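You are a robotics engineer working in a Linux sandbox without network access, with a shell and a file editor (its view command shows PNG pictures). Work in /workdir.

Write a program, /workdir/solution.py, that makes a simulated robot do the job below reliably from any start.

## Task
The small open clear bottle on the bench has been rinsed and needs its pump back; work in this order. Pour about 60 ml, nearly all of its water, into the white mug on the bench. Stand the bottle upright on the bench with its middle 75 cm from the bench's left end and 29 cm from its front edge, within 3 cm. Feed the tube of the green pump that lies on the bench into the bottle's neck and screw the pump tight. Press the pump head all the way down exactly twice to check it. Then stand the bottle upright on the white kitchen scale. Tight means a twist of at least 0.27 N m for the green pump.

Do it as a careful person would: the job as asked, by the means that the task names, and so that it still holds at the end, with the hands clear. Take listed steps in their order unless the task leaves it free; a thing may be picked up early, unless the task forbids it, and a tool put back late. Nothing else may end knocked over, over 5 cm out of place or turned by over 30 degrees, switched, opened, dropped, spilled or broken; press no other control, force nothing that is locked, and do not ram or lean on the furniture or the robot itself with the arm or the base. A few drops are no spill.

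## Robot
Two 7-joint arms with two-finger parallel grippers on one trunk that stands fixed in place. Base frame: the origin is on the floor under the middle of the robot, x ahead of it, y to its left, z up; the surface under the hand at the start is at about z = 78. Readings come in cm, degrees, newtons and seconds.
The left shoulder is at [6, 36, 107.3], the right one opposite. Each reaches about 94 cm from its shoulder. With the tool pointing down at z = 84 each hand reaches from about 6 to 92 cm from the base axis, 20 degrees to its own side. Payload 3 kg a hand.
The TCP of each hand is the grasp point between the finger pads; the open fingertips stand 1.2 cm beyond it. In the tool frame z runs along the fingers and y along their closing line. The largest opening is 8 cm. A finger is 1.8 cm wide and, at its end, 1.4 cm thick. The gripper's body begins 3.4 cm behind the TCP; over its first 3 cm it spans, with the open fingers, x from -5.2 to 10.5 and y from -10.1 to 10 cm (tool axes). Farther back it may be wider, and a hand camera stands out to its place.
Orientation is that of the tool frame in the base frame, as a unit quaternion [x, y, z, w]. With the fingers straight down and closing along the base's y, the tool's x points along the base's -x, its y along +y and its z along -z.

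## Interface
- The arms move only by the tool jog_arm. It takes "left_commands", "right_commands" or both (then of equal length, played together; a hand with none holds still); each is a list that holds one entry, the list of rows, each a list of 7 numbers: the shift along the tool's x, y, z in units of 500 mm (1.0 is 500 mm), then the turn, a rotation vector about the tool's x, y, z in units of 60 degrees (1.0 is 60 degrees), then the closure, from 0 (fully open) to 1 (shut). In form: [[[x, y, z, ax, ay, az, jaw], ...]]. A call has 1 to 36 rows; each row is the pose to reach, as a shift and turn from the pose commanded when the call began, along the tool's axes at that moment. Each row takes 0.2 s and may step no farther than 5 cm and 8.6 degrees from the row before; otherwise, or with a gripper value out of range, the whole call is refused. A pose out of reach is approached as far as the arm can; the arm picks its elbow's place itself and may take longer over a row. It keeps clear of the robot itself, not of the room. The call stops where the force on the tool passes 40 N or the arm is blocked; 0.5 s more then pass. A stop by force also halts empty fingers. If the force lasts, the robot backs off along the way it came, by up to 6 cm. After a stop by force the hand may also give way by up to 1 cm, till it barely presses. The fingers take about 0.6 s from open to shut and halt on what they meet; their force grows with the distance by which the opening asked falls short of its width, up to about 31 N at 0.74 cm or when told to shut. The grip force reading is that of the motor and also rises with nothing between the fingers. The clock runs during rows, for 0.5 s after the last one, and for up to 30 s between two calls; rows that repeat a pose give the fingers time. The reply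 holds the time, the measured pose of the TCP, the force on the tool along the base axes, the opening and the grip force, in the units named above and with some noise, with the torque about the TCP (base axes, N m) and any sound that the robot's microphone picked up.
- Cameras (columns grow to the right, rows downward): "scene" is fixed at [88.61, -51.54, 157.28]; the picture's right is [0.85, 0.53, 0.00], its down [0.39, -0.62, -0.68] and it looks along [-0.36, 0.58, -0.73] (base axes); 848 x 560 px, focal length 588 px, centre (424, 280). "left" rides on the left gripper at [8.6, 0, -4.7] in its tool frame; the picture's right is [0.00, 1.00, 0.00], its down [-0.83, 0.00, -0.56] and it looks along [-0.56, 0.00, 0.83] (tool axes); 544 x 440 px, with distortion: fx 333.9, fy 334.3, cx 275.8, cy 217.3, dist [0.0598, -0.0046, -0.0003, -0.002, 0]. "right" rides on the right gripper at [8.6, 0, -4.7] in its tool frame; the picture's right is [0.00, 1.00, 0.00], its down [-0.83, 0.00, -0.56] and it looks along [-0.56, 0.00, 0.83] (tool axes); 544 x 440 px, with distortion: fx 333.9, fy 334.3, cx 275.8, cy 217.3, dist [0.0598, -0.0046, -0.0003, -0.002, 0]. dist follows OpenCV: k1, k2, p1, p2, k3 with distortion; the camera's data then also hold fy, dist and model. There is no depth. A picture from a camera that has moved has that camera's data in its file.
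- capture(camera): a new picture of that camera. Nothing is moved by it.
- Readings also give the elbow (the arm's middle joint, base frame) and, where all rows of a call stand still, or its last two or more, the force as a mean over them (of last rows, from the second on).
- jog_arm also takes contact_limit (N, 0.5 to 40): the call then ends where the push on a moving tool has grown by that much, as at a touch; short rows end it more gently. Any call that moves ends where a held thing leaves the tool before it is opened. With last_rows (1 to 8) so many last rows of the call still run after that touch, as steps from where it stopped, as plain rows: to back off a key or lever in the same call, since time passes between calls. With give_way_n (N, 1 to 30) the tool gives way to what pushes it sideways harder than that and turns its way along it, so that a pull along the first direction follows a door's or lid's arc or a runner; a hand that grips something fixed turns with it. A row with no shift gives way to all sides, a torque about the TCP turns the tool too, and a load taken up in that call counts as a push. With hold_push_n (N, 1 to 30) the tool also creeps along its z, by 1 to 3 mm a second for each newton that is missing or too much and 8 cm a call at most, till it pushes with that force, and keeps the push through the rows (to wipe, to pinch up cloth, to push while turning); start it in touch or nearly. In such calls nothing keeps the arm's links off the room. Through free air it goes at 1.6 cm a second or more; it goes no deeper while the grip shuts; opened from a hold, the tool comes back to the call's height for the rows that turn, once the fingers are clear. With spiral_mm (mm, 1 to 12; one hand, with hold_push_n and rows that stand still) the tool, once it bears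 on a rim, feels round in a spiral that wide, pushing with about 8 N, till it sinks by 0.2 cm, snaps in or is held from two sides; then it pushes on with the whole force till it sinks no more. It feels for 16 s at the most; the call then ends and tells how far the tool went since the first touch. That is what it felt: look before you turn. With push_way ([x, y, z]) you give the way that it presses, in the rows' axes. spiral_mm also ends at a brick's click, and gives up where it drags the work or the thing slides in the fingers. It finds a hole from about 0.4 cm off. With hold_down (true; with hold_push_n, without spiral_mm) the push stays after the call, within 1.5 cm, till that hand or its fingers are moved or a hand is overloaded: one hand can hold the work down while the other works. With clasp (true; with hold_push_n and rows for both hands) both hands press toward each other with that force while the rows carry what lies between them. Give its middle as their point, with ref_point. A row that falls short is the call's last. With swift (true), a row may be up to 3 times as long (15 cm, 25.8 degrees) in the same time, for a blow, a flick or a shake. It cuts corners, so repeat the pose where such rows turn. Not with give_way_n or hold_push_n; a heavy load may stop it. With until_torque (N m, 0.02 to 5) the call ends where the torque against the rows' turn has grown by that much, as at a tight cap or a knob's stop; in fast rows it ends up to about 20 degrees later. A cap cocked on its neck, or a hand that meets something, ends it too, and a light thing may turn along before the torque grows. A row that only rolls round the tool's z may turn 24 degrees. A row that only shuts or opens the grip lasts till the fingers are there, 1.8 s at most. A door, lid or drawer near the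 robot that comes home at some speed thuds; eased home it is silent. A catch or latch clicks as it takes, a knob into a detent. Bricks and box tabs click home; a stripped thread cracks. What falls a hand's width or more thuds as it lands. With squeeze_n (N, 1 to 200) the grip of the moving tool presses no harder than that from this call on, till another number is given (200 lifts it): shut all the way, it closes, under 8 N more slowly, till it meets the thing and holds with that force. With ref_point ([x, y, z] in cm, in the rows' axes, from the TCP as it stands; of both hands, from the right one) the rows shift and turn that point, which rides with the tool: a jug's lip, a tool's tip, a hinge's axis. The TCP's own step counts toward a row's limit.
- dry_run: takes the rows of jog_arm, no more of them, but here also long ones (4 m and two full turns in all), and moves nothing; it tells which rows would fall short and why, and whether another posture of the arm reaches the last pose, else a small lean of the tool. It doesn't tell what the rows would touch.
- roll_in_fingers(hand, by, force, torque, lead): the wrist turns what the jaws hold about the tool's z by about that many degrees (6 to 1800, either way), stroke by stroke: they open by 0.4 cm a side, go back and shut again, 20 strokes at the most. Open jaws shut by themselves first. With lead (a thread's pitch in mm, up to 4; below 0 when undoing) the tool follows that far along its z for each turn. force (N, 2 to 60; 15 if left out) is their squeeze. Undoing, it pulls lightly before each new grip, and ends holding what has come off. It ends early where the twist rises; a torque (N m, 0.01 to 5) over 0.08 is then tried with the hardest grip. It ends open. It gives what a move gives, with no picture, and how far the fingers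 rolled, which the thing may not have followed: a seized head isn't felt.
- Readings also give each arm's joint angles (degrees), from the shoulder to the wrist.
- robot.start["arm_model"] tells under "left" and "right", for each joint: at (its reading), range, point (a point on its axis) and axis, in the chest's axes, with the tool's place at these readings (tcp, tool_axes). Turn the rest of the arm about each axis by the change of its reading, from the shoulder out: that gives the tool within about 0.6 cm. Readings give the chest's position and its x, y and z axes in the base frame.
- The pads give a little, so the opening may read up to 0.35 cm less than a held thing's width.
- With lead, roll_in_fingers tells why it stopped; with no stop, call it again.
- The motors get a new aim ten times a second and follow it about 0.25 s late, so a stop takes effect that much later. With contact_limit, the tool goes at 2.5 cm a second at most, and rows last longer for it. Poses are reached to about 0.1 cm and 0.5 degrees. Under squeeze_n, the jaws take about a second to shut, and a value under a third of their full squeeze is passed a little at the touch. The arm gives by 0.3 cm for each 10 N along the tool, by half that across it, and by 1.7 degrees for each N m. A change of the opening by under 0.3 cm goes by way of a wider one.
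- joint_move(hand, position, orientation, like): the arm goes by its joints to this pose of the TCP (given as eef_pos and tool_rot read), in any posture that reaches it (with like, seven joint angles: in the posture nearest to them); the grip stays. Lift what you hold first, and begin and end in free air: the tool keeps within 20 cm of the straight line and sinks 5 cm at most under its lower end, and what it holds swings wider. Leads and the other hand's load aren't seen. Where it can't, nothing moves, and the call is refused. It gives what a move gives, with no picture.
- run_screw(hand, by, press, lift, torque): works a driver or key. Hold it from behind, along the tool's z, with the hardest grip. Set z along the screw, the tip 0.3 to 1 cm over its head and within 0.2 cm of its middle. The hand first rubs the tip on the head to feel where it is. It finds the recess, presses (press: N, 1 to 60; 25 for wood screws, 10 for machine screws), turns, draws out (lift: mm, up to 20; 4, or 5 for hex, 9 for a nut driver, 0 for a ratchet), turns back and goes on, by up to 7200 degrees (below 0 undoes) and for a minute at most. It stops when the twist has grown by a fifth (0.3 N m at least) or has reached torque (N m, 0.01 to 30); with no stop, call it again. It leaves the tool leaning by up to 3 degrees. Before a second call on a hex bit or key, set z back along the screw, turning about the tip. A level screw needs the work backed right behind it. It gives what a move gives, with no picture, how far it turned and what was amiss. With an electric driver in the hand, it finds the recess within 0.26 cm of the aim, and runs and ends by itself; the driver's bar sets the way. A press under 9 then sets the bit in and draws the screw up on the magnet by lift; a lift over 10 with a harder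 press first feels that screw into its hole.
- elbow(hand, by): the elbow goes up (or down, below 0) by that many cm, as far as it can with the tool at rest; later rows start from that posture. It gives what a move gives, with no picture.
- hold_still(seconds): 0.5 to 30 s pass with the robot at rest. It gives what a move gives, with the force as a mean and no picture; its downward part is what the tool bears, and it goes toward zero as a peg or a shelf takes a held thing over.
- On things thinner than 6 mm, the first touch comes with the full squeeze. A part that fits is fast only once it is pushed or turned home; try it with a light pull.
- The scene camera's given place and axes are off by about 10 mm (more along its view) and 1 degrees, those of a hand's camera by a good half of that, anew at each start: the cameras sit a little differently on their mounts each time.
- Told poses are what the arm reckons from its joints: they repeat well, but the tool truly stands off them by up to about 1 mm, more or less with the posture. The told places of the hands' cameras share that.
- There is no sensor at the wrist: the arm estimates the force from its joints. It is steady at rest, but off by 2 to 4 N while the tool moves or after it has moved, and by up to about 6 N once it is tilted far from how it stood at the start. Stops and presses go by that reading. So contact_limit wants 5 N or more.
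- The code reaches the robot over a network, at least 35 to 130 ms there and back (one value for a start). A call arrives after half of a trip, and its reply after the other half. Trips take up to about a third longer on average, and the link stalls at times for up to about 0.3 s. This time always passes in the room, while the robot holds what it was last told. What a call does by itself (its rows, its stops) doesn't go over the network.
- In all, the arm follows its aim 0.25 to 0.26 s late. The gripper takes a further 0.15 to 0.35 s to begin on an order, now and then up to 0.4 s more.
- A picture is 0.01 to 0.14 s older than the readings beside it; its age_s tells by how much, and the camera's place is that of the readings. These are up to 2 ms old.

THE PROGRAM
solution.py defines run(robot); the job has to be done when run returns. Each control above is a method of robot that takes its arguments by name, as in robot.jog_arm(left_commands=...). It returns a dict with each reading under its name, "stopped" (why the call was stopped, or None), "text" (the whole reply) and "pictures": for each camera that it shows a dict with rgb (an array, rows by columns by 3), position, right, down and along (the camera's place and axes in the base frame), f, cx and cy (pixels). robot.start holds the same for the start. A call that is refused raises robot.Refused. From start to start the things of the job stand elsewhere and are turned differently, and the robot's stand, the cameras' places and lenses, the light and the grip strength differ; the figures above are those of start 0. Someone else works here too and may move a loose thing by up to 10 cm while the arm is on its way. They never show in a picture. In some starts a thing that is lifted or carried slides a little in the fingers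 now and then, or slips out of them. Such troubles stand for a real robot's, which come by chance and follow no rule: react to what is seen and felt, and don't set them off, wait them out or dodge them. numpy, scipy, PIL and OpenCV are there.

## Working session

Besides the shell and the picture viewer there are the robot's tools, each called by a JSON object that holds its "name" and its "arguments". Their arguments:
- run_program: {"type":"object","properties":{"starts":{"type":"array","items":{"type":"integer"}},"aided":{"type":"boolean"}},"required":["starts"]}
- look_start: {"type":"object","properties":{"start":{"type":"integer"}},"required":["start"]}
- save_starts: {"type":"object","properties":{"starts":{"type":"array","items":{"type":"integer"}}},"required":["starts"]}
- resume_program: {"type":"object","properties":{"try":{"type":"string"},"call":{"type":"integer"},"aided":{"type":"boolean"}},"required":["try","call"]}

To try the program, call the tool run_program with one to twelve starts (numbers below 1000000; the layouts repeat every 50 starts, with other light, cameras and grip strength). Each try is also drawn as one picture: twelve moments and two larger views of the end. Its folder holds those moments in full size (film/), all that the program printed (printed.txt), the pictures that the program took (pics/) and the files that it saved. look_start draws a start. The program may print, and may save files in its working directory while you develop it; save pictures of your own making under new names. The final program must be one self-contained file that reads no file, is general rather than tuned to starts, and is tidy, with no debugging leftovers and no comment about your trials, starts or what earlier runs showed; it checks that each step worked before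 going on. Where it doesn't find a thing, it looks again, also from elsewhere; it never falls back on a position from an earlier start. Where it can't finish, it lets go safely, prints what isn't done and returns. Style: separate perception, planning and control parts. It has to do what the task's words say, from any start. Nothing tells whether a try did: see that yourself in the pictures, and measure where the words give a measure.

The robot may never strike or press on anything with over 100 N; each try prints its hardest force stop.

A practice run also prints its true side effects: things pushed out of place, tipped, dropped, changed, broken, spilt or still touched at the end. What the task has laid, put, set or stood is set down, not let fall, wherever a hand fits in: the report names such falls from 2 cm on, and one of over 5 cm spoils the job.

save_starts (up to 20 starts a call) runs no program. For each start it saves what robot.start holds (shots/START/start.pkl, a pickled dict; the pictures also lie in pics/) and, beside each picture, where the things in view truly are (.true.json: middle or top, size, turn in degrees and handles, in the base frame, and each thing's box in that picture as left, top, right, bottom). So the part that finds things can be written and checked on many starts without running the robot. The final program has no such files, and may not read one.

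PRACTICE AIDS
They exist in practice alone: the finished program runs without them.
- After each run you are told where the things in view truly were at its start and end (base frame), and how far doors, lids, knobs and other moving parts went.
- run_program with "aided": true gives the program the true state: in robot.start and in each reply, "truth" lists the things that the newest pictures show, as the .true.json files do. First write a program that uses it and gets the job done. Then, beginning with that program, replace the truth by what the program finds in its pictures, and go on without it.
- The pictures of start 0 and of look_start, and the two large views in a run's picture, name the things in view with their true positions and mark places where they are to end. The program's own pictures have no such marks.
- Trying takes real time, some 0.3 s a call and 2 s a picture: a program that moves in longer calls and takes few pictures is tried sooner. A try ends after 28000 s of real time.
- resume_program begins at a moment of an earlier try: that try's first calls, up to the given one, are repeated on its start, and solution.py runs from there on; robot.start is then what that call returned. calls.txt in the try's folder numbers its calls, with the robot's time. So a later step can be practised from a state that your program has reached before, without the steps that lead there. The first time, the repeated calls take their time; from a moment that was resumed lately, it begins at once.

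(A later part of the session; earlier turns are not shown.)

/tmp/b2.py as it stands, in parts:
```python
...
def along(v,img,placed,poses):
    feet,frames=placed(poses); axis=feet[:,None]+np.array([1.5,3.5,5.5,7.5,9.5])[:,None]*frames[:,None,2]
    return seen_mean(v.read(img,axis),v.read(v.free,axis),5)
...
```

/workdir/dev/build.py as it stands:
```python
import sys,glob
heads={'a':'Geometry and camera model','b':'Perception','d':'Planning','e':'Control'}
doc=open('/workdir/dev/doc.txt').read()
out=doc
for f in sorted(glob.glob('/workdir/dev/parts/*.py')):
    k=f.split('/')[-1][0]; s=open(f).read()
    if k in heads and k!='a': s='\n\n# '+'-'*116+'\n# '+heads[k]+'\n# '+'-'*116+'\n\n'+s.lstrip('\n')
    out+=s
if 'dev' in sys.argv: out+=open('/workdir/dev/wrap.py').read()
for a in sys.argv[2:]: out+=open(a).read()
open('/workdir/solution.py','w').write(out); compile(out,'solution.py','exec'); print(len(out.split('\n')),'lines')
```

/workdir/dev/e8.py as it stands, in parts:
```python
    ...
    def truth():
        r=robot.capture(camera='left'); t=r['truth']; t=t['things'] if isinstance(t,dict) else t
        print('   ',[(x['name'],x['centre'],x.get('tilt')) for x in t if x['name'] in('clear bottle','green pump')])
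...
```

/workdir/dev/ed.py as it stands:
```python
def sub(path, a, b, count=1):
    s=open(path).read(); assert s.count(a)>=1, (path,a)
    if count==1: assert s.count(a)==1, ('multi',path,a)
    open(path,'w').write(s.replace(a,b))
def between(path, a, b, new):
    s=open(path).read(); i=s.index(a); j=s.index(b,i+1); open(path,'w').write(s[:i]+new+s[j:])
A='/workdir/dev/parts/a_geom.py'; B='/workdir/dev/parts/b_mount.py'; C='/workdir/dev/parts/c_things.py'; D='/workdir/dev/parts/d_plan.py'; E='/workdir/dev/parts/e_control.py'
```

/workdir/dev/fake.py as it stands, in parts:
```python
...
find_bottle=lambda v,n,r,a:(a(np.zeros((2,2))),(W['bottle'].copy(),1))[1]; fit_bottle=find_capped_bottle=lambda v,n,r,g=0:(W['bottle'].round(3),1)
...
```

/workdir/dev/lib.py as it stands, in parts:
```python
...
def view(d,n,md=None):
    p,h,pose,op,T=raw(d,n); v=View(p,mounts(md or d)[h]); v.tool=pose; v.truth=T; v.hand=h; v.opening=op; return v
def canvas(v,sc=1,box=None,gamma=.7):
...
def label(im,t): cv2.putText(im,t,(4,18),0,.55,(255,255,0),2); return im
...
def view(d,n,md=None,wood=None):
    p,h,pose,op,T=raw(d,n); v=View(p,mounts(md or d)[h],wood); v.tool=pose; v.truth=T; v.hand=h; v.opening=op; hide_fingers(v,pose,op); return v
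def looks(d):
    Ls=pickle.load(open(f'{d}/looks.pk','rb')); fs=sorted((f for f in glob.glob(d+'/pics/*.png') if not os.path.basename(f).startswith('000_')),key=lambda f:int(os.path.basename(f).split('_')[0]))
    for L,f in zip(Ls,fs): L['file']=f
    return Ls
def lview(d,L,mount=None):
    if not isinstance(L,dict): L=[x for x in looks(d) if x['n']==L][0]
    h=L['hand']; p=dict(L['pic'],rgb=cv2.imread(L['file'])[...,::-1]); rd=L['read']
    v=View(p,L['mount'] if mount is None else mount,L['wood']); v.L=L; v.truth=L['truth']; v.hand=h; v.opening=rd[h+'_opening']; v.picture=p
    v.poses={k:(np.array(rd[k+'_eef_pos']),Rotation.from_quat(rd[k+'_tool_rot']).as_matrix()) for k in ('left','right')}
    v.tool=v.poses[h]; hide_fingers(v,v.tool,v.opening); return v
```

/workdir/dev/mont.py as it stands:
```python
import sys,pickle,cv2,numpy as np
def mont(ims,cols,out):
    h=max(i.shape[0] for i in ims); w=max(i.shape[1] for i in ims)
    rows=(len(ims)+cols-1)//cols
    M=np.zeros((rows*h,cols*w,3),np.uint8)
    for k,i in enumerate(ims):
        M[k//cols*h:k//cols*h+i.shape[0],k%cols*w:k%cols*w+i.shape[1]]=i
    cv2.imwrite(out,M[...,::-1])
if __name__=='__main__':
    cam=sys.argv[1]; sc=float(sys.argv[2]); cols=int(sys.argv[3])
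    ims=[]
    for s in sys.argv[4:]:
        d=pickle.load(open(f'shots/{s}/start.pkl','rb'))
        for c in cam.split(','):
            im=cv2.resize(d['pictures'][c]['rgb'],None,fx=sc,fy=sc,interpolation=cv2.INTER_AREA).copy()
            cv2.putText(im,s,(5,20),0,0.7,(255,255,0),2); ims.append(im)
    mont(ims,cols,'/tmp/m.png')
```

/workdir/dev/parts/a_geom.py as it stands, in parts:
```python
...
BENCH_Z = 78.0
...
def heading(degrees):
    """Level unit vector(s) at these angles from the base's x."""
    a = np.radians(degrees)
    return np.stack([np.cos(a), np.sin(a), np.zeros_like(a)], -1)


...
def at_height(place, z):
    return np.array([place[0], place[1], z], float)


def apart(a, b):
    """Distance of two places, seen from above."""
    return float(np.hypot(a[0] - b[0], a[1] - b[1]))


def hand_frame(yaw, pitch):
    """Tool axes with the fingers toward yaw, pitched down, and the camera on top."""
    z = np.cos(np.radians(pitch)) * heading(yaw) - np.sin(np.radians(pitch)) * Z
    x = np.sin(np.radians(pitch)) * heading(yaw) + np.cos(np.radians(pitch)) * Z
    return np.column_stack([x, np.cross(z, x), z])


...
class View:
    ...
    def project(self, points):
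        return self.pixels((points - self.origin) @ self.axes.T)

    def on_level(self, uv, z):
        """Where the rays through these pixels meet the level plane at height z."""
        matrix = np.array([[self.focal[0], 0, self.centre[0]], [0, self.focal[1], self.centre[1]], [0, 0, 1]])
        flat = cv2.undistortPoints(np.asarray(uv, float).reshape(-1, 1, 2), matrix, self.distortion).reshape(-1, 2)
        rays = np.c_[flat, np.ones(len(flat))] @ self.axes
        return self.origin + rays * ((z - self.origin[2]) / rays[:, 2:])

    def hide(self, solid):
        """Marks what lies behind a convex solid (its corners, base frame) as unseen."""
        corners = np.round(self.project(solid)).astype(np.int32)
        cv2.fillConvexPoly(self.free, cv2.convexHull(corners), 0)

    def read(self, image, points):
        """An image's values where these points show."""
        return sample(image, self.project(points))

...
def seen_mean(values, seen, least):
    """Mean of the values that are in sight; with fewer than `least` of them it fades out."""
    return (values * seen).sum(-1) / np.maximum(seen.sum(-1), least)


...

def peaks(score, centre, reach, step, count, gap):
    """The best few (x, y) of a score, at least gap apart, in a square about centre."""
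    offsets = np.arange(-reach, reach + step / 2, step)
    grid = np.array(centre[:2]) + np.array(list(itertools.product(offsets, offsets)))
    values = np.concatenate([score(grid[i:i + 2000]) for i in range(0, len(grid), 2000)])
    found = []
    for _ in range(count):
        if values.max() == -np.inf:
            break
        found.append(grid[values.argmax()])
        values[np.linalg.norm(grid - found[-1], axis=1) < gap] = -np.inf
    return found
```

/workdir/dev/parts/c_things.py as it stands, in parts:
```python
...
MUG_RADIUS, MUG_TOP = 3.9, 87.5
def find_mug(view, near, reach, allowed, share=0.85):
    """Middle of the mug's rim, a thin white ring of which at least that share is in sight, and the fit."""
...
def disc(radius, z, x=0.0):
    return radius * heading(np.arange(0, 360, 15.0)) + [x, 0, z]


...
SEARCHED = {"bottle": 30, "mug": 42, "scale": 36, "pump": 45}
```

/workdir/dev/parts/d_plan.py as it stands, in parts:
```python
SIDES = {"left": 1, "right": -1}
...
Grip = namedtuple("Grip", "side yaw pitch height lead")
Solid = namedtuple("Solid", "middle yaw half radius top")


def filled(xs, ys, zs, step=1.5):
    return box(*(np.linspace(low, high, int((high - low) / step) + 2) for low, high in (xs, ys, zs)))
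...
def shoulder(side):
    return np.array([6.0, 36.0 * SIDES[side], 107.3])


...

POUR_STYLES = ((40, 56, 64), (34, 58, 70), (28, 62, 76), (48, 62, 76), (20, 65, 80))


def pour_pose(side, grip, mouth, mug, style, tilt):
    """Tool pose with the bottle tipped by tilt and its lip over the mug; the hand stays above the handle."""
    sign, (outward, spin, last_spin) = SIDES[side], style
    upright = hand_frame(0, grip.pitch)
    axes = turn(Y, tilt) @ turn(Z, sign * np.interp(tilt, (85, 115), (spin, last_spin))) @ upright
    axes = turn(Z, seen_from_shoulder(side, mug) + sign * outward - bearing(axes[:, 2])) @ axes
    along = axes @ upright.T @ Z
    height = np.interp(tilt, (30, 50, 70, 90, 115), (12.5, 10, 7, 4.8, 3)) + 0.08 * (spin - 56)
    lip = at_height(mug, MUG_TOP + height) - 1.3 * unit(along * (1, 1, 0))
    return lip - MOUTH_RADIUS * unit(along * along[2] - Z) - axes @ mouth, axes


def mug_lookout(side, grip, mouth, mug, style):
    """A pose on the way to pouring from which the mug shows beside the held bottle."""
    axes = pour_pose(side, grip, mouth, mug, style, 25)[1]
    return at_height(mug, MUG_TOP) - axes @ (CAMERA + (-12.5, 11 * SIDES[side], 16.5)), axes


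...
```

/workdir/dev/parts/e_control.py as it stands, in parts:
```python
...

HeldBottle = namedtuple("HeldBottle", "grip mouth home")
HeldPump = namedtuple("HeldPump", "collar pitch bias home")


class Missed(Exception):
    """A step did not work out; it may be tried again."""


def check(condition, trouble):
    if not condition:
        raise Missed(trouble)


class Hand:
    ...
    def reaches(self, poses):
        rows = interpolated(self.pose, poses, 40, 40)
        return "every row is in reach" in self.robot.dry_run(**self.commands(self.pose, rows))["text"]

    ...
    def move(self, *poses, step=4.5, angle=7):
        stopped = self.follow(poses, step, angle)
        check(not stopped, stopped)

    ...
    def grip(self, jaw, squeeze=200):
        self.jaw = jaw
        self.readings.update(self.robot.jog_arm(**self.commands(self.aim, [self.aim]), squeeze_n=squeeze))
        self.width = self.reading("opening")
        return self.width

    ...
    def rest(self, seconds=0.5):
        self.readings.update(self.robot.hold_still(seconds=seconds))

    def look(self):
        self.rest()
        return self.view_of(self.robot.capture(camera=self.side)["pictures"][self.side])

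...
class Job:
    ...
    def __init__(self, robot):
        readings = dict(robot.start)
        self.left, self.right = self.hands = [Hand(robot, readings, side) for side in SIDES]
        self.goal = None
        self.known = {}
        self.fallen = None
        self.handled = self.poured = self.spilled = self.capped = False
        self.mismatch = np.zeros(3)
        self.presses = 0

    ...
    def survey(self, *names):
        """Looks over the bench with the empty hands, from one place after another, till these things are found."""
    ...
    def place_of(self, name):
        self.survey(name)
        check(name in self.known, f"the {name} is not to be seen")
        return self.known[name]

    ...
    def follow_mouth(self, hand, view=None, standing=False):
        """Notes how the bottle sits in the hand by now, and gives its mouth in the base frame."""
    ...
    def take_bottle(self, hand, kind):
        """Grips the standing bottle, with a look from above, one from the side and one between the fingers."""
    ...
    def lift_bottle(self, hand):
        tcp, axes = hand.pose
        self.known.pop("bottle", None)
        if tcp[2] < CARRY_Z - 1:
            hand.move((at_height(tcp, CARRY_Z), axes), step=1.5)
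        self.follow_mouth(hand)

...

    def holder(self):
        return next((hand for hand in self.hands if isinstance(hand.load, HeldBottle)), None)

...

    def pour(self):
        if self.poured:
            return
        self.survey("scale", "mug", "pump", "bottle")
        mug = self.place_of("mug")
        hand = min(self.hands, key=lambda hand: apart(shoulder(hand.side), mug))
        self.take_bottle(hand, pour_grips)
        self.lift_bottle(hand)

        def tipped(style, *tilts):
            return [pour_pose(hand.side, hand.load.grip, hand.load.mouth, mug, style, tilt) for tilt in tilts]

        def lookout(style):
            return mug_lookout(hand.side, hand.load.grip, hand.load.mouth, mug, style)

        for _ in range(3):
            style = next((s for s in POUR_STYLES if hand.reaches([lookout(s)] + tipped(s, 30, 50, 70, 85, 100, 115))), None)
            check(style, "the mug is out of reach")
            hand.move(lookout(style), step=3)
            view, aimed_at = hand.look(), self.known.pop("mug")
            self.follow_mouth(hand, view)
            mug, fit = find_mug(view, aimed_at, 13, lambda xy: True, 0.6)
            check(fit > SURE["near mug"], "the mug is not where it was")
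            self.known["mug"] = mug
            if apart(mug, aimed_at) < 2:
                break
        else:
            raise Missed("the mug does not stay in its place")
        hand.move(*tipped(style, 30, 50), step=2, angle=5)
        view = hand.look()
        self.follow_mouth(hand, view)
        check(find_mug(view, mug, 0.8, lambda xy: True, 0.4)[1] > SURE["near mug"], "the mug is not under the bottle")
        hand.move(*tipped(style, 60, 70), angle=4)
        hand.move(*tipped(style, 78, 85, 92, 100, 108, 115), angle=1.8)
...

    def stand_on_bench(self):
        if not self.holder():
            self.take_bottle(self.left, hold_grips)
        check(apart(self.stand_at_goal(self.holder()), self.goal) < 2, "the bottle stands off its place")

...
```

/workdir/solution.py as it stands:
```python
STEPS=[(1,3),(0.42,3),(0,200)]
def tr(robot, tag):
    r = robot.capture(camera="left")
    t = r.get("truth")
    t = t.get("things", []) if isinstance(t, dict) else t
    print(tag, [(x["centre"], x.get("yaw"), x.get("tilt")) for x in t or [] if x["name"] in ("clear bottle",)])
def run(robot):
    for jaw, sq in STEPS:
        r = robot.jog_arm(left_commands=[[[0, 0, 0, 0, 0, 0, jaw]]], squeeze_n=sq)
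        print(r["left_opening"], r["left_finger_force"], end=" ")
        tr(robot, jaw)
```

```bash
cd /workdir && cat dev/parts/c_things.py
```

```text
def hide_fingers(view, tool, opening):
    tcp, axes = tool
    for side in (1, -1):
        tip = box((-0.95, 0.95), side * (opening / 2 + np.array([-0.02, 1.5])), (-0.6, 1.25))
        root = box((-1.2, 1.2), side * (opening / 2 + np.array([0.7, 3.2])), (-2.4,))
        view.hide(tcp + np.vstack([tip, root]) @ axes.T)


def find_bench_corner(view):
    """Front left corner of the bench and the direction from its front edge inward, or None."""
    red, warmth = blur(np.log(view.rgb[..., 0] + 6), 0.7), blur(view.warmth, 1.0)

    def edge(points, inward):
        """A step up in red or in warmth across each line of points, with wood behind it."""
        inner, outer = view.project(points + 0.4 * inward), view.project(points - 0.4 * inward)
        rise = np.maximum(sample(red, inner) - sample(red, outer), 2 * (sample(warmth, inner) - sample(warmth, outer)))
        wood = np.min([view.read(warmth, points + d * inward) for d in (0.8, 2.5, 5)], 0) > view.wood - 0.1
        return seen_mean(np.tanh(rise / 0.25) * wood, sample(view.free, inner) * sample(view.free, outer),
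                         0.6 * points.shape[1])

    below = at_height(view.origin, BENCH_Z)

    def front(lines):
        inward = heading(lines[:, 1])[:, None]
        along = np.cross(Z, inward) * np.linspace(-25, 20, 46)[:, None]
        return edge(below + lines[:, :1, None] * X + along, inward)

    (ahead, angle), front_fit = search(front, [-10, 0], [25, 6], [0.2, 0.5])
    start, inward = below + ahead * X, heading(angle)
    leftward = np.cross(Z, inward)
    (aside,), end_fit = search(
        lambda offsets: edge(start + offsets[:, :, None] * leftward + np.arange(1.0, 21)[:, None] * inward, -leftward),
        [20], [30], [0.2])
    return (start + aside * leftward, angle) if min(front_fit, end_fit) > 0.65 else None


BOTTLE_PROFILE = np.array([(0.4, 2.45, 1.9), (2.5, 2.45, 1.9), (4.6, 2.45, 1.9), (6.7, 2.45, 1.9), (8.8, 2.45, 1.9),
                           (9.5, 2.25, 1.8), (11.1, 1.25, 1.2), (11.6, 1.17, 1.17), (12.7, 1.17, 1.17)])
MOUTH_Z, MOUTH_RADIUS, LYING_AXIS = 12.78, 1.15, 2.0


def silhouette(eyes, profile, pieces):
    """Segments along the sides of an oval body (rows of z and half axes) as seen from each eye, and which exist."""
    ex, ey, ez = eyes.T[..., None]
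    share = np.repeat(np.linspace(0, 1, pieces + 1), 2)[1:-1]
    low, high = profile[:-1, None], profile[1:, None]
    z, a, b = (low + (high - low) * share[:, None]).reshape(-1, 3).T
    dz, da, db = np.repeat((high - low)[:, 0], len(share), 0).T
    grazing = (a * b - (z - ez) * (da * b + a * db) / (2 * dz)) / (np.hypot(b * ex, a * ey) + 1e-6)
    angle = np.arctan2(a * ey, b * ex) + np.array([1, -1])[:, None, None] * np.arccos(grazing.clip(-1, 1))
    points = np.stack([a * np.cos(angle), b * np.sin(angle), np.broadcast_to(z, angle.shape)], -1)
    exists = (np.abs(grazing) < 0.9).reshape(len(eyes), -1, 2).all(-1)
    return np.hstack(points).reshape(len(eyes), -1, 2, 3), np.hstack([exists, exists])


def yawed(degrees):
    """For each angle, the axes (as rows) of a thing that is turned so far about the upright."""
    x = heading(degrees)
    return np.stack([x, np.cross(Z, x), np.broadcast_to(Z, x.shape)], 1)


def standing(poses):
    """Feet and axes (as rows) of bottles that stand at these (x, y, yaw)."""
    return places(poses), yawed(poses[:, 2])


def lying(poses):
    """Feet and axes (as rows) of bottles that lie at these (x, y of the middle, direction of the mouth, roll)."""
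    along = heading(poses[:, 2])
    flat = np.stack([np.cross(Z, along), np.broadcast_to(Z, along.shape), along], 1)
    return places(poses, BENCH_Z + LYING_AXIS) - MOUTH_Z / 2 * along, yawed(poses[:, 3]) @ flat


def bottle_outline(eye, feet, frames):
    """Segments along the outline of these bottles as seen from eye, and which of them exist."""
    eyes = np.einsum("nij,nj->ni", frames, eye - feet)
    segments, exists = ([part] for part in silhouette(eyes, BOTTLE_PROFILE, 3))
    steep = np.hypot(eyes[:, :1], eyes[:, 1:2]) < 0.45 * eyes[:, 2:]
    for shape, shows in ((ring(MOUTH_RADIUS, MOUTH_Z, 12), np.ones_like(steep)),
                         (ring(1, 8.8, 32) * [2.42, 1.87, 1], steep)):
        segments.append(np.broadcast_to(shape, (len(feet),) + shape.shape))
        exists.append(np.repeat(shows, len(shape), 1))
    return feet[:, None, None] + np.concatenate(segments, 1) @ frames[:, None], np.concatenate(exists, 1)


def fit_outline(view, placed, start, span, grid, step):
    """The bottle's pose, as placed takes it, by its outline, and the fit; first on a grid, then in finer steps."""
    def fit(spread):
        def score(poses):
            segments, exists = bottle_outline(view.origin, *placed(poses))
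            values, seen = view.follows(segments, spread * view.pixels_per_cm(at_height(start, 85)))
            return seen_mean(values, seen * exists, 0.85 * exists.sum(1))
        return score

    pose, _ = search(fit(0.2), start, span, grid)
    pose, _ = refine(fit(0.12), pose, step, 2)
    return refine(fit(0.04), pose, np.array(step) / 2.5, 2)


def glassy(view, near):
    """An image that is high on clear plastic: greyer than the wood about it, streaky, and not white, dark or green."""
    size = view.pixels_per_cm(at_height(near, 83))
    warmth = blur(view.warmth, 0.25 * size)
    patch = cv2.getStructuringElement(cv2.MORPH_ELLIPSE, (int(3.75 * size) | 1,) * 2)
    wood = cv2.resize(cv2.morphologyEx(warmth[::2, ::2], cv2.MORPH_CLOSE, patch), warmth.shape[::-1])
    grey = np.clip((wood - warmth - 0.02) / 0.06, 0, 1)
    slope = np.linalg.norm(view.slope(0.8), axis=2)
    streaky = np.clip(slope / np.percentile(slope, 40) / 4 - 0.6, 0, 1)
    light, (low, high) = blur(view.light, 0.5 * size), sorted((view.wood_light, view.bench_colour()[1]))
    other = np.clip((light - high - 0.13) / 0.3, 0, 1) + np.clip(2 * (low - light) - 1, 0, 1)
    clear = 0.3 * grey + 0.15 * streaky
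    return blur(clear - (view.green > 0.2), 0.6 * size) - 1.2 * blur(clear, 3.5 * size) - 0.7 * other


def along_axis(view, image, feet, frames):
    """An image's mean along each bottle's axis."""
    axis = feet[:, None] + np.arange(1.5, 10, 2)[:, None] * frames[:, None, 2]
    return seen_mean(view.read(image, axis), view.read(view.free, axis), 5)


def find_bottle(view, near, reach, allowed):
    """The standing bottle's (x, y, yaw) from above, by its glassy look and its outline, and the fit."""
    image = glassy(view, near)

    def glass(xy):
        return np.where(allowed(xy), along_axis(view, image, *standing(places(xy, 0))), -np.inf)

    fits = [fit_outline(view, standing, [*xy, 0], [2.1, 2.1, 60], [0.3, 0.3, 60], [0.15, 0.15, 30])
            for xy in peaks(glass, near, reach, 0.7, 4, 4)]
    return max(((pose, fit + glass(pose[None])[0]) for pose, fit in fits), key=lambda f: f[1], default=(None, 0))


def find_fallen_bottle(view, near, reach, allowed):
    """The lying bottle's (x, y, direction of the mouth, roll), and the fit."""
    image, directions = glassy(view, near) + 0.3 * blur(view.neutral, 3) - 0.15, np.arange(0, 180, 20.0)

    def glass(xy):
        poses = np.array([(x, y, direction, 0) for x, y in xy for direction in directions])
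        return along_axis(view, image, *lying(poses)).reshape(len(xy), -1)

    fits = [fit_outline(view, lying, [*xy, directions[glass([xy]).argmax()] + flip, 0], [2.5, 2.5, 12, 0],
                        [0.5, 0.5, 6, 1], [0.25, 0.25, 3, 45])
            for xy in peaks(lambda xy: np.where(allowed(xy), glass(xy).max(1), -np.inf), near, reach, 1.2, 4, 5)
            for flip in (0, 180)]
    return max(((pose, fit + 2 * along_axis(view, image, *lying(pose[None]))[0]) for pose, fit in fits),
               key=lambda f: f[1], default=(None, 0))


def find_mouth(view, expected, axes, span):
    """Middle of the bottle's mouth from close by, and the fit; span bounds the search along the bottle's axes."""
    eye = (view.origin - expected) @ axes
    near = bearing(eye)
    neck = np.concatenate([ring(MOUTH_RADIUS, 0, 48), ring(1.05, 0, 16, near - 100, near + 100),
                           ring(1.06, -1.53, 6, near + 135, near + 225), ring(1.28, -1.32, 12, near - 70, near + 70),
                           ring(1.18, -1.6, 12, near - 70, near + 70),
                           silhouette(eye[None], np.array([(-1.2, 1.2, 1.2), (-0.15, 1.2, 1.2)]), 8)[0][0]])
    frames = yawed(np.arange(0, 180, 15.0))
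    shoulders, exist = silhouette(frames @ eye, BOTTLE_PROFILE[3:7] - (MOUTH_Z, 0, 0), 4)
    shoulders = shoulders @ frames[:, None]

    def edges(shape, shifts, sigma):
        points = expected + (shifts[:, None] + shape.reshape(-1, 3)) @ axes.T
        return view.follows(points.reshape(len(shifts), *shape.shape), sigma)

    def fit(sigma, whole):
        def score(shifts):
            value = seen_mean(*edges(neck, shifts, sigma), 80)
            if whole:
                values, seen = edges(shoulders, shifts, sigma + 1)
                value = 0.7 * value + 0.3 * seen_mean(values, seen * exist, 14).max(1)
            return value - 0.03 * np.linalg.norm(shifts, axis=1)
        return score

    step = np.array([0.1, 0.08, 0.08])
    starts = [search(fit(4, False), [0, 0, height], [*span[:2], span[2] / 5], step)[0]
              for height in np.linspace(-0.8, 0.8, 5) * span[2]]
    shift, _ = max((refine(fit(2, True), start, step / 2, 1) for start in starts), key=lambda found: found[1])
    shift, quality = refine(fit(1, True), shift, step / 4, 2)
    return expected + axes @ shift, quality


MUG_RADIUS, MUG_TOP = 3.9, 87.5


def find_mug(view, near, reach, allowed, share=0.85):
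    """Middle of the mug's rim, a thin white ring of which at least that share is in sight, and the fit."""
    edges = np.concatenate([ring(MUG_RADIUS, 0, 24), ring(MUG_RADIUS - 0.42, 0, 24)])
    spokes = heading(np.arange(0, 360, 15.0))
    size = view.pixels_per_cm(at_height(near, MUG_TOP))

    def fit(spread):
        def score(xy):
            middles = places(xy, MUG_TOP)[:, None]
            inner, top, outer = (view.project(middles + (MUG_RADIUS + d) * spokes) for d in (-0.9, -0.2, 0.5))
            ridge = sample(view.light, top) - (sample(view.light, inner) + sample(view.light, outer)) / 2
            white = seen_mean(np.clip(ridge / 0.3, -1, 1), sample(view.free, top), share * len(spokes))
            round_ = seen_mean(*view.follows(middles[:, None] + edges, spread * size), share * len(edges))
            return np.where(allowed(xy), (round_ + white) / 2, -np.inf)
        return score

    fits = [refine(fit(0.06), xy, [0.2, 0.2], 3) for xy in peaks(fit(0.25), near, reach, 0.4, 5, 3)]
    return max(fits, key=lambda f: f[1], default=(None, 0))


SCALE_HALF, SCALE_TOP = np.array([11.0, 8.5, 0]), 79.8


def find_scale(view, near, reach, share=0.85, yaws=(0, 90)):
    """The white scale's (x, y, yaw), with yaw pointing away from its keys, and the fit; yaws is (middle, span)."""
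    along = np.linspace(-0.8, 0.8, 9)
    border = np.array([(s, t, 0) for s in (1, -1) for t in along] + [(t, s, 0) for s in (1, -1) for t in along])
    outward = np.where(np.abs(border) == 1, border, 0)

    def laid(poses, shape):
        x = heading(poses[:, 2])[:, None]
        return places(poses, SCALE_TOP)[:, None] + shape[:, :1] * x + shape[:, 1:2] * np.cross(Z, x)

    def fit(margin):
        def score(poses):
            inner, outer = (view.project(laid(poses, border * SCALE_HALF + d * outward)) for d in (-margin, margin))
            step = np.tanh((sample(view.light, inner) - sample(view.light, outer)) / 0.3)
            return seen_mean(step * np.minimum(4 * sample(view.neutral, inner) + 0.3, 1),
                             sample(view.free, inner) * sample(view.free, outer), share * len(border))
        return score

    pose, _ = search(fit(1.5), [near[0], near[1], yaws[0]], [reach, reach, yaws[1]], [1.5, 1.5, 10])
    pose, _ = refine(fit(0.8), pose, [1, 1, 5], 2)
    pose, quality = refine(fit(0.3), pose, [0.3, 0.3, 1.5], 2)
    keys = box(np.arange(-9.5, -6.9, 0.3), np.arange(-6.5, 6.6, 0.3), (0,))
    dark = (view.light - blur(view.light, 8) < -0.3) * view.free
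    here, opposite = (view.read(dark, laid(pose[None], end * keys)).sum() for end in (1, -1))
    return pose + [0, 0, 180 * (opposite > here)], quality


def disc(radius, z, x=0.0):
    return radius * heading(np.arange(0, 360, 15.0)) + [x, 0, z]


COLLAR_RADIUS, COLLAR_FOOT, HEAD_TOP, TUBE_TIP, STROKE = 1.39, -0.73, 3.88, -11.8, 1.1
COLLAR_Z = MOUTH_Z - 0.4


def pump_parts():
    """Convex parts (corners, green or not) of the pump: origin in the collar, z toward the head, x along the spout."""
    return [(np.vstack([disc(COLLAR_RADIUS, COLLAR_FOOT), disc(COLLAR_RADIUS, 0.62), disc(1.27, 0.73)]), True),
            (np.vstack([disc(0.89, 0.73), disc(0.89, 0.92)]), False),
            (np.vstack([disc(0.3, 0.92), disc(0.3, 2.36)]), False),
            (np.vstack([disc(0.6, 2.36), disc(0.6, 3.3)]), True),
            (np.vstack([disc(0.8, 3.25), disc(1.02, 3.52), disc(0.77, HEAD_TOP),
                        disc(0.38, 3.27, 2.5), disc(0.38, 3.6, 2.5)]), True)]


def fit_pump(view, pose_of, starts, steps):
    """Fits the pump's green silhouette; pose_of turns parameters into (origin, axes). Gives them and the overlap."""
    parts, steps = pump_parts(), np.array(steps)
    origin, axes = pose_of(starts[0])
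    uv = view.project(origin + box((-3.6, 3.6), (-3.6, 3.6), (-2, 5)) @ axes.T)
    u0, v0 = np.maximum(uv.min(0), 0).astype(int)
    u1, v1 = np.maximum(uv.max(0), 0).astype(int)
    green = np.clip((view.green[v0:v1, u0:u1] - 0.22) / 0.3, 0, 1)
    if green.sum() < 20:
        return np.array(starts[0], float), 0.0
    enclosed = binary_fill_holes(view.green[v0:v1, u0:u1] > 0.15) & (green < 1)
    highlights = cv2.morphologyEx(enclosed.astype(np.uint8), cv2.MORPH_OPEN, np.ones((7, 7)))
    free = view.free[v0:v1, u0:u1] * (1 - highlights)
    green = green * free

    def overlap(parameters):
        origin, axes = pose_of(parameters)
        eye = (view.origin - origin) @ axes[:, 2]
        drawn = np.zeros(free.shape, np.uint8)
        for corners, is_green in sorted(parts, key=lambda part: -abs(part[0][:, 2].mean() - eye)):
            outline = np.round((view.project(origin + corners @ axes.T) - [u0, v0]) * 16).astype(np.int32)
            cv2.fillConvexPoly(drawn, cv2.convexHull(outline), 255 * is_green, cv2.LINE_AA, 4)
        drawn = drawn * free / 255
        both = (drawn * green).sum()
        return float(both / (drawn.sum() + green.sum() - both))

    best = np.array(max(starts, key=overlap), float)
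    simplex = np.vstack([np.zeros(len(best)), np.eye(len(best))])
    for scale in (1.0, 0.4):
        result = minimize(lambda move: -overlap(best + move * steps), simplex[0], method="Nelder-Mead",
                          options={"initial_simplex": scale * simplex, "xatol": 0.02, "fatol": 1e-4, "maxfev": 250})
        best = best + result.x * steps
    return best, -result.fun


def lying_pump(parameters, z=BENCH_Z + 1.4):
    """Pose of a level pump from (x, y, direction of the head, roll of the spout from straight up)."""
    x, y, yaw, roll = parameters
    spout = turn(heading(yaw), roll) @ Z
    return np.array([x, y, z]), np.column_stack([spout, np.cross(heading(yaw), spout), heading(yaw)])


def green_patches(view, near, reach, z):
    """Middles, taken to be at height z, of the strongly green patches that are about as large as the pump."""
    green = (view.green > 0.4) & (view.free > 0)
    gap = int(1.8 * view.pixels_per_cm(at_height(near, z))) + 1
    count, labels = cv2.connectedComponents(cv2.dilate(green.astype(np.uint8), np.ones((gap, gap), np.uint8)))
    for label in range(1, count):
        rows, columns = np.nonzero((labels == label) & green)
        if len(rows) >= 25:
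            spots = view.on_level(np.c_[columns, rows], z)
            if apart(spots.mean(0), near) < reach and 0.8 < np.linalg.norm(spots.std(0)) < 4.5:
                yield spots.mean(0)


def fit_lying_pump(view, starts, z=BENCH_Z + 1.4):
    return fit_pump(view, lambda parameters: lying_pump(parameters, z), starts, [0.4, 0.4, 10, 20])


def find_pump(view, near, reach, z=BENCH_Z + 1.4, rolls=(-112, 112)):
    """Parameters of the lying pump, and the fit."""
    fits = [fit_lying_pump(view, [(*(middle - 1.5 * heading(yaw))[:2], yaw, roll)
                                  for yaw in range(quarter, quarter + 90, 15) for roll in rolls], z)
            for middle in green_patches(view, near, reach, z) for quarter in range(0, 360, 90)]
    return max(fits, key=lambda f: f[1], default=(None, 0))


def find_collar(view, expected, axes):
    """Middle of the pump's collar from close by, by its sides and its lower edge, and the fit; axes are the pump's."""
    eye = (view.origin - expected) @ axes
    half = np.degrees(np.arccos(COLLAR_RADIUS / np.hypot(*eye[:2])))
    first, last = bearing(eye) - half, bearing(eye) + half
    heights = np.linspace(-0.62, 0.5, 15)[:, None] * Z
    line = np.vstack([COLLAR_RADIUS * heading(first) + heights[::-1],
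                      (COLLAR_RADIUS - 0.02) * heading(np.linspace(first, last, 21)) + COLLAR_FOOT * Z,
                      COLLAR_RADIUS * heading(last) + heights])
    shape = np.stack([line[:-1], line[1:]], 1)
    green = np.maximum(view.rgb[..., 1] - np.maximum(view.rgb[..., 0], view.rgb[..., 2]), 0)
    green = np.minimum(green / max(np.percentile(green, 97), 30), 1)

    def fit(width):
        image = blur(green, 0.6 * width)

        def score(shifts):
            uv = view.project(expected + (shifts[:, None, None] + shape) @ axes.T)
            middle, normal = across(uv[:, :, 0], uv[:, :, 1])
            inner, outer = middle + width * normal, middle - width * normal
            return seen_mean(np.tanh(2 * (sample(image, inner) - sample(image, outer))),
                             sample(view.free, inner) * sample(view.free, outer), 30)
        return score

    shift, _ = search(fit(7), [0, 0, 0], [0.9, 0.9, 1.2], [0.1, 0.1, 0.1])
    shift, _ = refine(fit(3), shift, [0.06, 0.06, 0.06], 2)
    shift, quality = refine(fit(1.8), shift, [0.03, 0.03, 0.03], 3)
    return expected + axes @ shift, quality


def find_capped_bottle(view, near, reach, ground):
    """Foot of the bottle that stands at the height ground, by the pump that is on it, and the fit."""
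    fits = []
    for middle in green_patches(view, near, reach, ground + COLLAR_Z + 1.6):
        place, fit = fit_pump(view, lambda p: (at_height(p, ground + COLLAR_Z), turn(Z, p[2])),
                              [(*(middle - 0.4 * heading(yaw))[:2], yaw) for yaw in range(0, 360, 30)], [0.4, 0.4, 20])
        fits.append((at_height(place, ground), fit))
    return max(fits, key=lambda f: f[1], default=(None, 0))


def find_fallen_capped_bottle(view, near, reach, ground):
    """The (x, y, direction of the mouth) of the bottle that lies at the height ground, by its pump, and the fit."""
    pump, fit = find_pump(view, near, reach + 8, ground + LYING_AXIS, range(0, 360, 45))
    if pump is None:
        return None, 0
    return np.array([*(pump[:2] - (COLLAR_Z - MOUTH_Z / 2) * heading(pump[2])[:2]), pump[2]]), fit


def find_held_pump(view, tool):
    """The pump between the fingers: its collar in the tool's axes, the tool's pitch that has it upright, the fit."""
    def pose_of(parameters):
        x, z, pitch, roll = parameters
        return tool[0] + tool[1] @ (x, 0, z), tool[1] @ hand_frame(0, pitch).T @ turn(Z, roll)

    starts = list(itertools.product((0, -0.6), (0.25, 0.75), (14,), range(0, 360, 30)))
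    (x, z, pitch, _), fit = fit_pump(view, pose_of, starts, [0.2, 0.15, 3, 10])
    return (np.array([x, 0, z]), pitch), fit


SURE = {"bottle": 0.55, "near bottle": 0.42, "fallen bottle": 0.62, "capped bottle": 0.7, "mouth": 0.22,
        "collar": 0.33, "mug": 0.72, "near mug": 0.6, "scale": 0.6, "pump": 0.72, "held pump": 0.65}
SEARCHED = {"bottle": 30, "mug": 42, "scale": 36, "pump": 45}
```

```bash
cd /workdir && python - <<'E'
exec(open('dev/lib.py').read())
ims=[]
for d in sorted(glob.glob('runs/017*'))[:8]:
    Ls=looks(d)
    a=[L for L in Ls if L['where']=='pour'][-2]; b=[L for L in Ls if L['where'].startswith('stand_on_bench')][0]
    for L in (a,b):
        v=lview(d,L); m=v.truth['mug']; c=np.array(m['centre'])-1.9*heading(m['yaw']); u=v.project(at_height(c,85))
        im,dr=canvas(v,1.0,(int(u[0])-110,int(u[1])-110,int(u[0])+110,int(u[1])+110)); e=v.origin-at_height(c,87.5)
        ims.append(label(im,f"{d[-3:]} {np.degrees(np.arctan2(np.hypot(*e[:2]),e[2])):.0f}"))
mont(ims,6,'/tmp/a.png')
E
```

```text
(no output)
```

View /tmp/a.png

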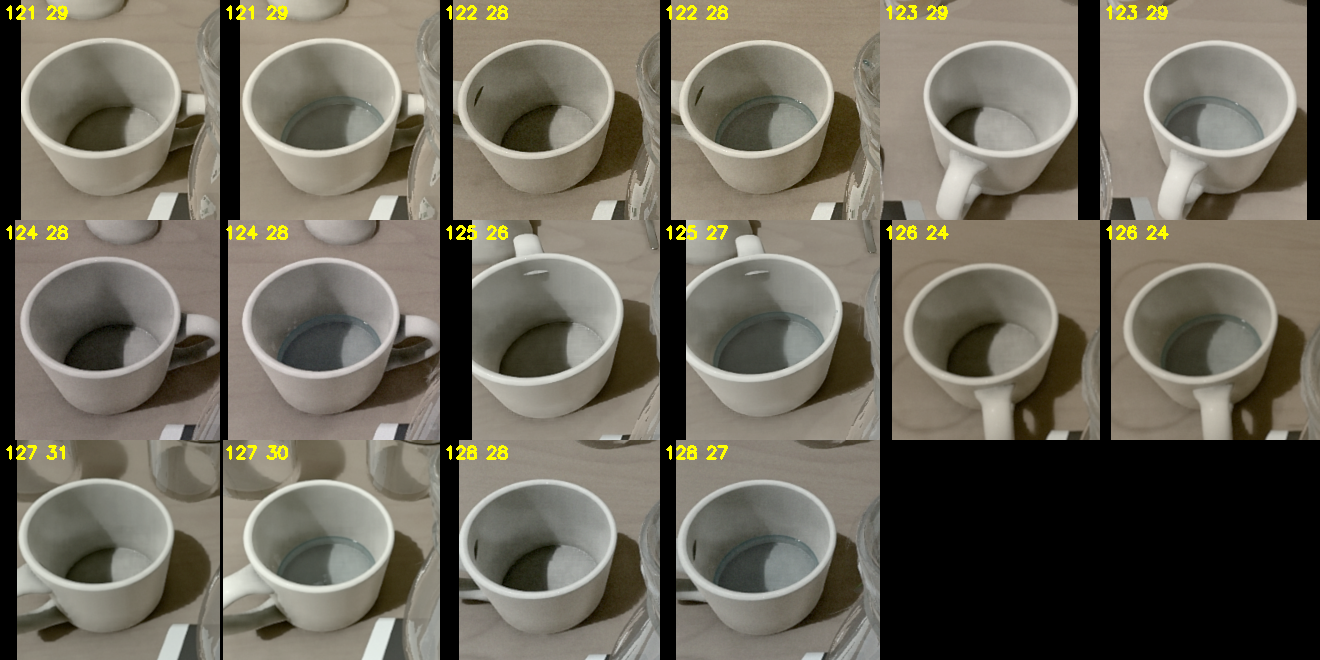

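```bash
cd /workdir && python - <<'E'
exec(open('dev/ed.py').read())
sub(C,'''SCALE_HALF, SCALE_TOP =''','''def water_tint(view, mug):
    """How much bluer the mug's floor is than its rim, as far as it shows through the mouth."""
    floor = at_height(mug, BENCH_Z + 1.5) + np.vstack([disc(radius, 0) for radius in (0.7, 1.4, 2.0, 2.6)])
    shows = np.linalg.norm((view.on_level(view.project(floor), MUG_TOP) - at_height(mug, MUG_TOP)), axis=1) < 3.2
    rim = at_height(mug, MUG_TOP) + disc(MUG_RADIUS - 0.2, 0)
    rim, floor = (seen_mean(view.read(view.warmth, points), view.read(view.free, points) * share, 1)
                  for points, share in ((rim, 1), (floor, shows)))
    return rim - floor


SCALE_HALF, SCALE_TOP =''')
E
python - <<'E'
exec(open('/workdir/dev/lib.py').read())
R=[]
for d in sorted(glob.glob('/workdir/runs/01[5-9]*')+glob.glob('/workdir/runs/021*')):
    try:
        Ls=looks(d); P=[L for L in Ls if L['where']=='pour']; a=P[-2]; b=[L for L in Ls if L['where'].startswith('stand_on_bench')][0]
    except Exception as e: continue
    m=[f[2][0] for f in a['found'] if f[0]=='find_mug'][0]
    t=[]
    for L in (a,b):
        v=lview(d,L); mm,fit=find_mug(v,m,3,lambda xy:True,0.6); t+= [water_tint(v,mm),fit]
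    R.append((t[2]-t[0],t[0],t[2],t[1],t[3],d[-12:]))
R.sort()
print(len(R)); print(np.percentile(np.array([r[:5] for r in R]),[0,5,50,95,100],axis=0).round(3))
for r in R[:4]: print(np.round(r[:5],3),r[5])
E
```

```text
42
[[ 0.12 -0.54 -0.14  0.77  0.81]
 [ 0.14 -0.44 -0.08  0.83  0.85]
 [ 0.26 -0.24  0.01  0.89  0.88]
 [ 0.36 -0.08  0.09  0.93  0.92]
 [ 0.41 -0.05  0.12  0.93  0.94]]
[ 0.12 -0.05  0.06  0.89  0.89] 017_start151
[ 0.13 -0.1   0.03  0.89  0.9 ] 021_start205
[ 0.14 -0.09  0.04  0.86  0.86] 017_start123
[ 0.14 -0.12  0.02  0.89  0.88] 016_start115
```

```bash
cd /workdir && python - <<'E'
exec(open('dev/ed.py').read())
between(C,'def water_tint','SCALE_HALF, SCALE_TOP =','''def water_tint(view, mug):
    """How much bluer the mug's floor, as far as it shows through the mouth, is than its rim."""
    def warmth(points, shows):
        return seen_mean(view.read(view.warmth, points), view.read(view.free, points) * shows, 1)

    top = at_height(mug, MUG_TOP)
    floor = at_height(mug, BENCH_Z + 1.5) + np.vstack([disc(radius, 0) for radius in (0.7, 1.4, 2.0, 2.6)])
    shows = np.linalg.norm(view.on_level(view.project(floor), MUG_TOP) - top, axis=1) < MUG_RADIUS - 0.7
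    return warmth(top + disc(MUG_RADIUS - 0.2, 0), True) - warmth(floor, shows)


''')
between(E,'    def pour(self):','    def stand_on_bench','''    def pour(self):
        if self.poured:
            return
        self.survey("scale", "mug", "pump", "bottle")
        mug = self.place_of("mug")
        hand = min(self.hands, key=lambda hand: apart(shoulder(hand.side), mug))
        self.take_bottle(hand, pour_grips)
        self.lift_bottle(hand)
        mug, style = self.bring_to_mug(hand)

        def tipped(*tilts):
            return [pour_pose(hand.load, mug, style, tilt) for tilt in tilts]

        hand.move(*tipped(30, 50), step=2, angle=5)
        view = hand.look()
        self.follow_mouth(hand, view)
        check(find_mug(view, mug, 0.8, anywhere, 0.4)[1] > SURE["near mug"], "the mug is not under the bottle")
        hand.move(*tipped(60, 70), angle=4)
        hand.move(*tipped(78, 85, 92, 100, 108, 115), angle=1.8)
        hand.rest(2)
        self.poured = True
        hand.move(*tipped(100, 85, 70, 50, 30), mug_lookout(hand.load, mug, style), step=3, angle=6)
        self.poured = water_tint(hand.look(), mug) > self.dry_tint + SURE["water"]
        check(self.poured, "no water is to be seen in the mug")

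''')
sub(E,'''    def holder(self):''','''    def bring_to_mug(self, hand):
        """Carries the bottle up to the mug till that is seen where it should be; gives it and a style to pour in."""
        def can_pour(style):
            tipped = [pour_pose(hand.load, mug, style, tilt) for tilt in (30, 50, 70, 85, 100, 115)]
            return hand.reaches([mug_lookout(hand.load, mug, style)] + tipped)

        for _ in range(3):
            mug = self.known["mug"]
            style = next(filter(can_pour, POUR_STYLES), None)
            check(style, "the mug is out of reach")
            hand.move(mug_lookout(hand.load, mug, style), step=3)
            view = hand.look()
            self.follow_mouth(hand, view)
            seen, fit = find_mug(view, self.known.pop("mug"), 13, anywhere, 0.6)
            check(fit > SURE["near mug"], "the mug is not where it was")
            self.known["mug"] = seen
            if apart(seen, mug) < 2:
                if self.dry_tint is None:
                    self.dry_tint = water_tint(view, seen)
                return seen, style
        raise Missed("the mug does not stay in its place")

    def holder(self):''')
sub(E,'''        self.fallen = None
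        self.handled =''','''        self.fallen = self.dry_tint = None
        self.handled =''')
sub(C,'''SURE = {"bottle": 0.55, "near bottle": 0.42, "fallen bottle": 0.62, "capped bottle": 0.7, "mouth": 0.22,
        "collar": 0.33, "mug": 0.72, "near mug": 0.6, "scale": 0.6, "pump": 0.72, "held pump": 0.65}
SEARCHED''','''# The least fit at which a thing counts as seen, and how far from the goal each thing is looked for.
SURE = {"bottle": 0.55, "near bottle": 0.42, "fallen bottle": 0.62, "capped bottle": 0.7, "mouth": 0.22, "collar": 0.33,
        "mug": 0.72, "near mug": 0.6, "water": 0.05, "scale": 0.6, "pump": 0.72, "held pump": 0.65}
SEARCHED''')
sub(A,'''def peaks(score''','''def anywhere(xy):
    return np.ones(len(xy), bool)


def peaks(score''')
sub(D,'''def pour_pose(side, grip, mouth, mug, style, tilt):
    """Tool pose with the bottle tipped by tilt and its lip over the mug; the hand stays above the handle."""
    sign, (outward, spin, last_spin) = SIDES[side], style
    upright = hand_frame(0, grip.pitch)
''','''def pour_pose(held, mug, style, tilt):
    """Tool pose with the held bottle tipped by tilt and its lip over the mug; the hand stays above the handle."""
    side, (outward, spin, last_spin) = held.grip.side, style
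    sign, upright = SIDES[side], hand_frame(0, held.grip.pitch)
''')
sub(D,"along * along[2] - Z) - axes @ mouth, axes","along * along[2] - Z) - axes @ held.mouth, axes")
sub(D,'''def mug_lookout(side, grip, mouth, mug, style):''','''def mug_lookout(held, mug, style):''')
sub(D,"pour_pose(side, grip, mouth, mug, style, 25)[1]","pour_pose(held, mug, style, 25)[1]")
sub(D,"(-12.5, 11 * SIDES[side], 16.5)","(-12.5, 11 * SIDES[held.grip.side], 16.5)")
sub(D,'''POUR_STYLES = (''','''# Ways to pour, the easiest first: the hand's yaw outward of the arm, and its spin about the bottle early and late.
POUR_STYLES = (''')
sub(E,'''HeldBottle = namedtuple("HeldBottle", "grip mouth home")
HeldPump = namedtuple("HeldPump", "collar pitch bias home")


class Missed''','''
class Missed''')
sub(D,'''Solid = namedtuple("Solid", "middle yaw half radius top")
''','''Solid = namedtuple("Solid", "middle yaw half radius top")
HeldBottle = namedtuple("HeldBottle", "grip mouth home")
HeldPump = namedtuple("HeldPump", "collar pitch bias home")
''')
E
python dev/build.py; awk 'length>120 {print FILENAME":"FNR": "length": "$0}' dev/parts/*.py; python -m pyflakes solution.py 2>&1 | head
```

```text
1696 lines
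dev/parts/d_plan.py:173: 121:     """How far the held bottle, with its mouth there in the tool's axes, has swung about the pads, away from the hand."""
dev/parts/d_plan.py:179: 121:     """Poses from looking down on the bottle that lies on spot to gripping its middle, the camera on the mouth's side."""
dev/parts/e_control.py:199: 121:                 view.hide(at_height(self.known["mug"], 0) + np.vstack([disc(MUG_RADIUS, z) for z in (BENCH_Z, MUG_TOP)]))
dev/parts/e_control.py:200: 124:             (foot, stands), least = find_bottle(view, near, reach, allowed), SURE["bottle" if reach > 20 else "near bottle"]
python3.13: No module named pyflakes
```

```bash
cd /workdir && python - <<'E'
exec(open('dev/ed.py').read())
sub(D,'''"""How far the held bottle, with its mouth there in the tool's axes, has swung about the pads, away from the hand."""''','''"""How far the held bottle, with its mouth there in the tool's axes, has swung away from the hand."""''')
sub(D,'''"""Poses from looking down on the bottle that lies on spot to gripping its middle, the camera on the mouth's side."""''','''"""Poses from looking down on the bottle lying on spot to gripping its middle, the camera on the mouth's side."""''')
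sub(E,'''                view.hide(at_height(self.known["mug"], 0) + np.vstack([disc(MUG_RADIUS, z) for z in (BENCH_Z, MUG_TOP)]))
            (foot, stands), least = find_bottle(view, near, reach, allowed), SURE["bottle" if reach > 20 else "near bottle"]
''','''                hide_mug(view, self.known["mug"])
            least = SURE["bottle" if reach > 20 else "near bottle"]
            foot, stands = find_bottle(view, near, reach, allowed)
''')
sub(C,'''def water_tint(view, mug):''','''def hide_mug(view, mug):
    view.hide(at_height(mug, 0) + np.vstack([disc(MUG_RADIUS, z) for z in (BENCH_Z, MUG_TOP)]))


def water_tint(view, mug):''')
E
python dev/build.py; awk 'length>120' solution.py; python - <<'E'
import ast,re
s=open('/workdir/solution.py').read(); t=ast.parse(s)
names=[n.name for n in ast.walk(t) if isinstance(n,(ast.FunctionDef,ast.ClassDef))]+[x.id for n in t.body if isinstance(n,ast.Assign) for tg in n.targets for x in ast.walk(tg) if isinstance(x,ast.Name)]
print([n for n in set(names) if len(re.findall(r'\b'+n+r'\b',s))<2])
E
python dev/build.py dev; python dev/fake.py 0 2>&1 | tail -5
```

```text
1701 lines
[]
1778 lines
    ~~~~~^^^^^^^^^^^^^^^^^^^^^^^^^^^^^^^^^^^^^^^^^^^^^^^^^^
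  File "/workdir/dev/parts/e_control.py", line 14, in check
    raise Missed(trouble)
Missed: no water is to be seen in the mug
Could not pour the water into the mug: no water is to be seen in the mug
```

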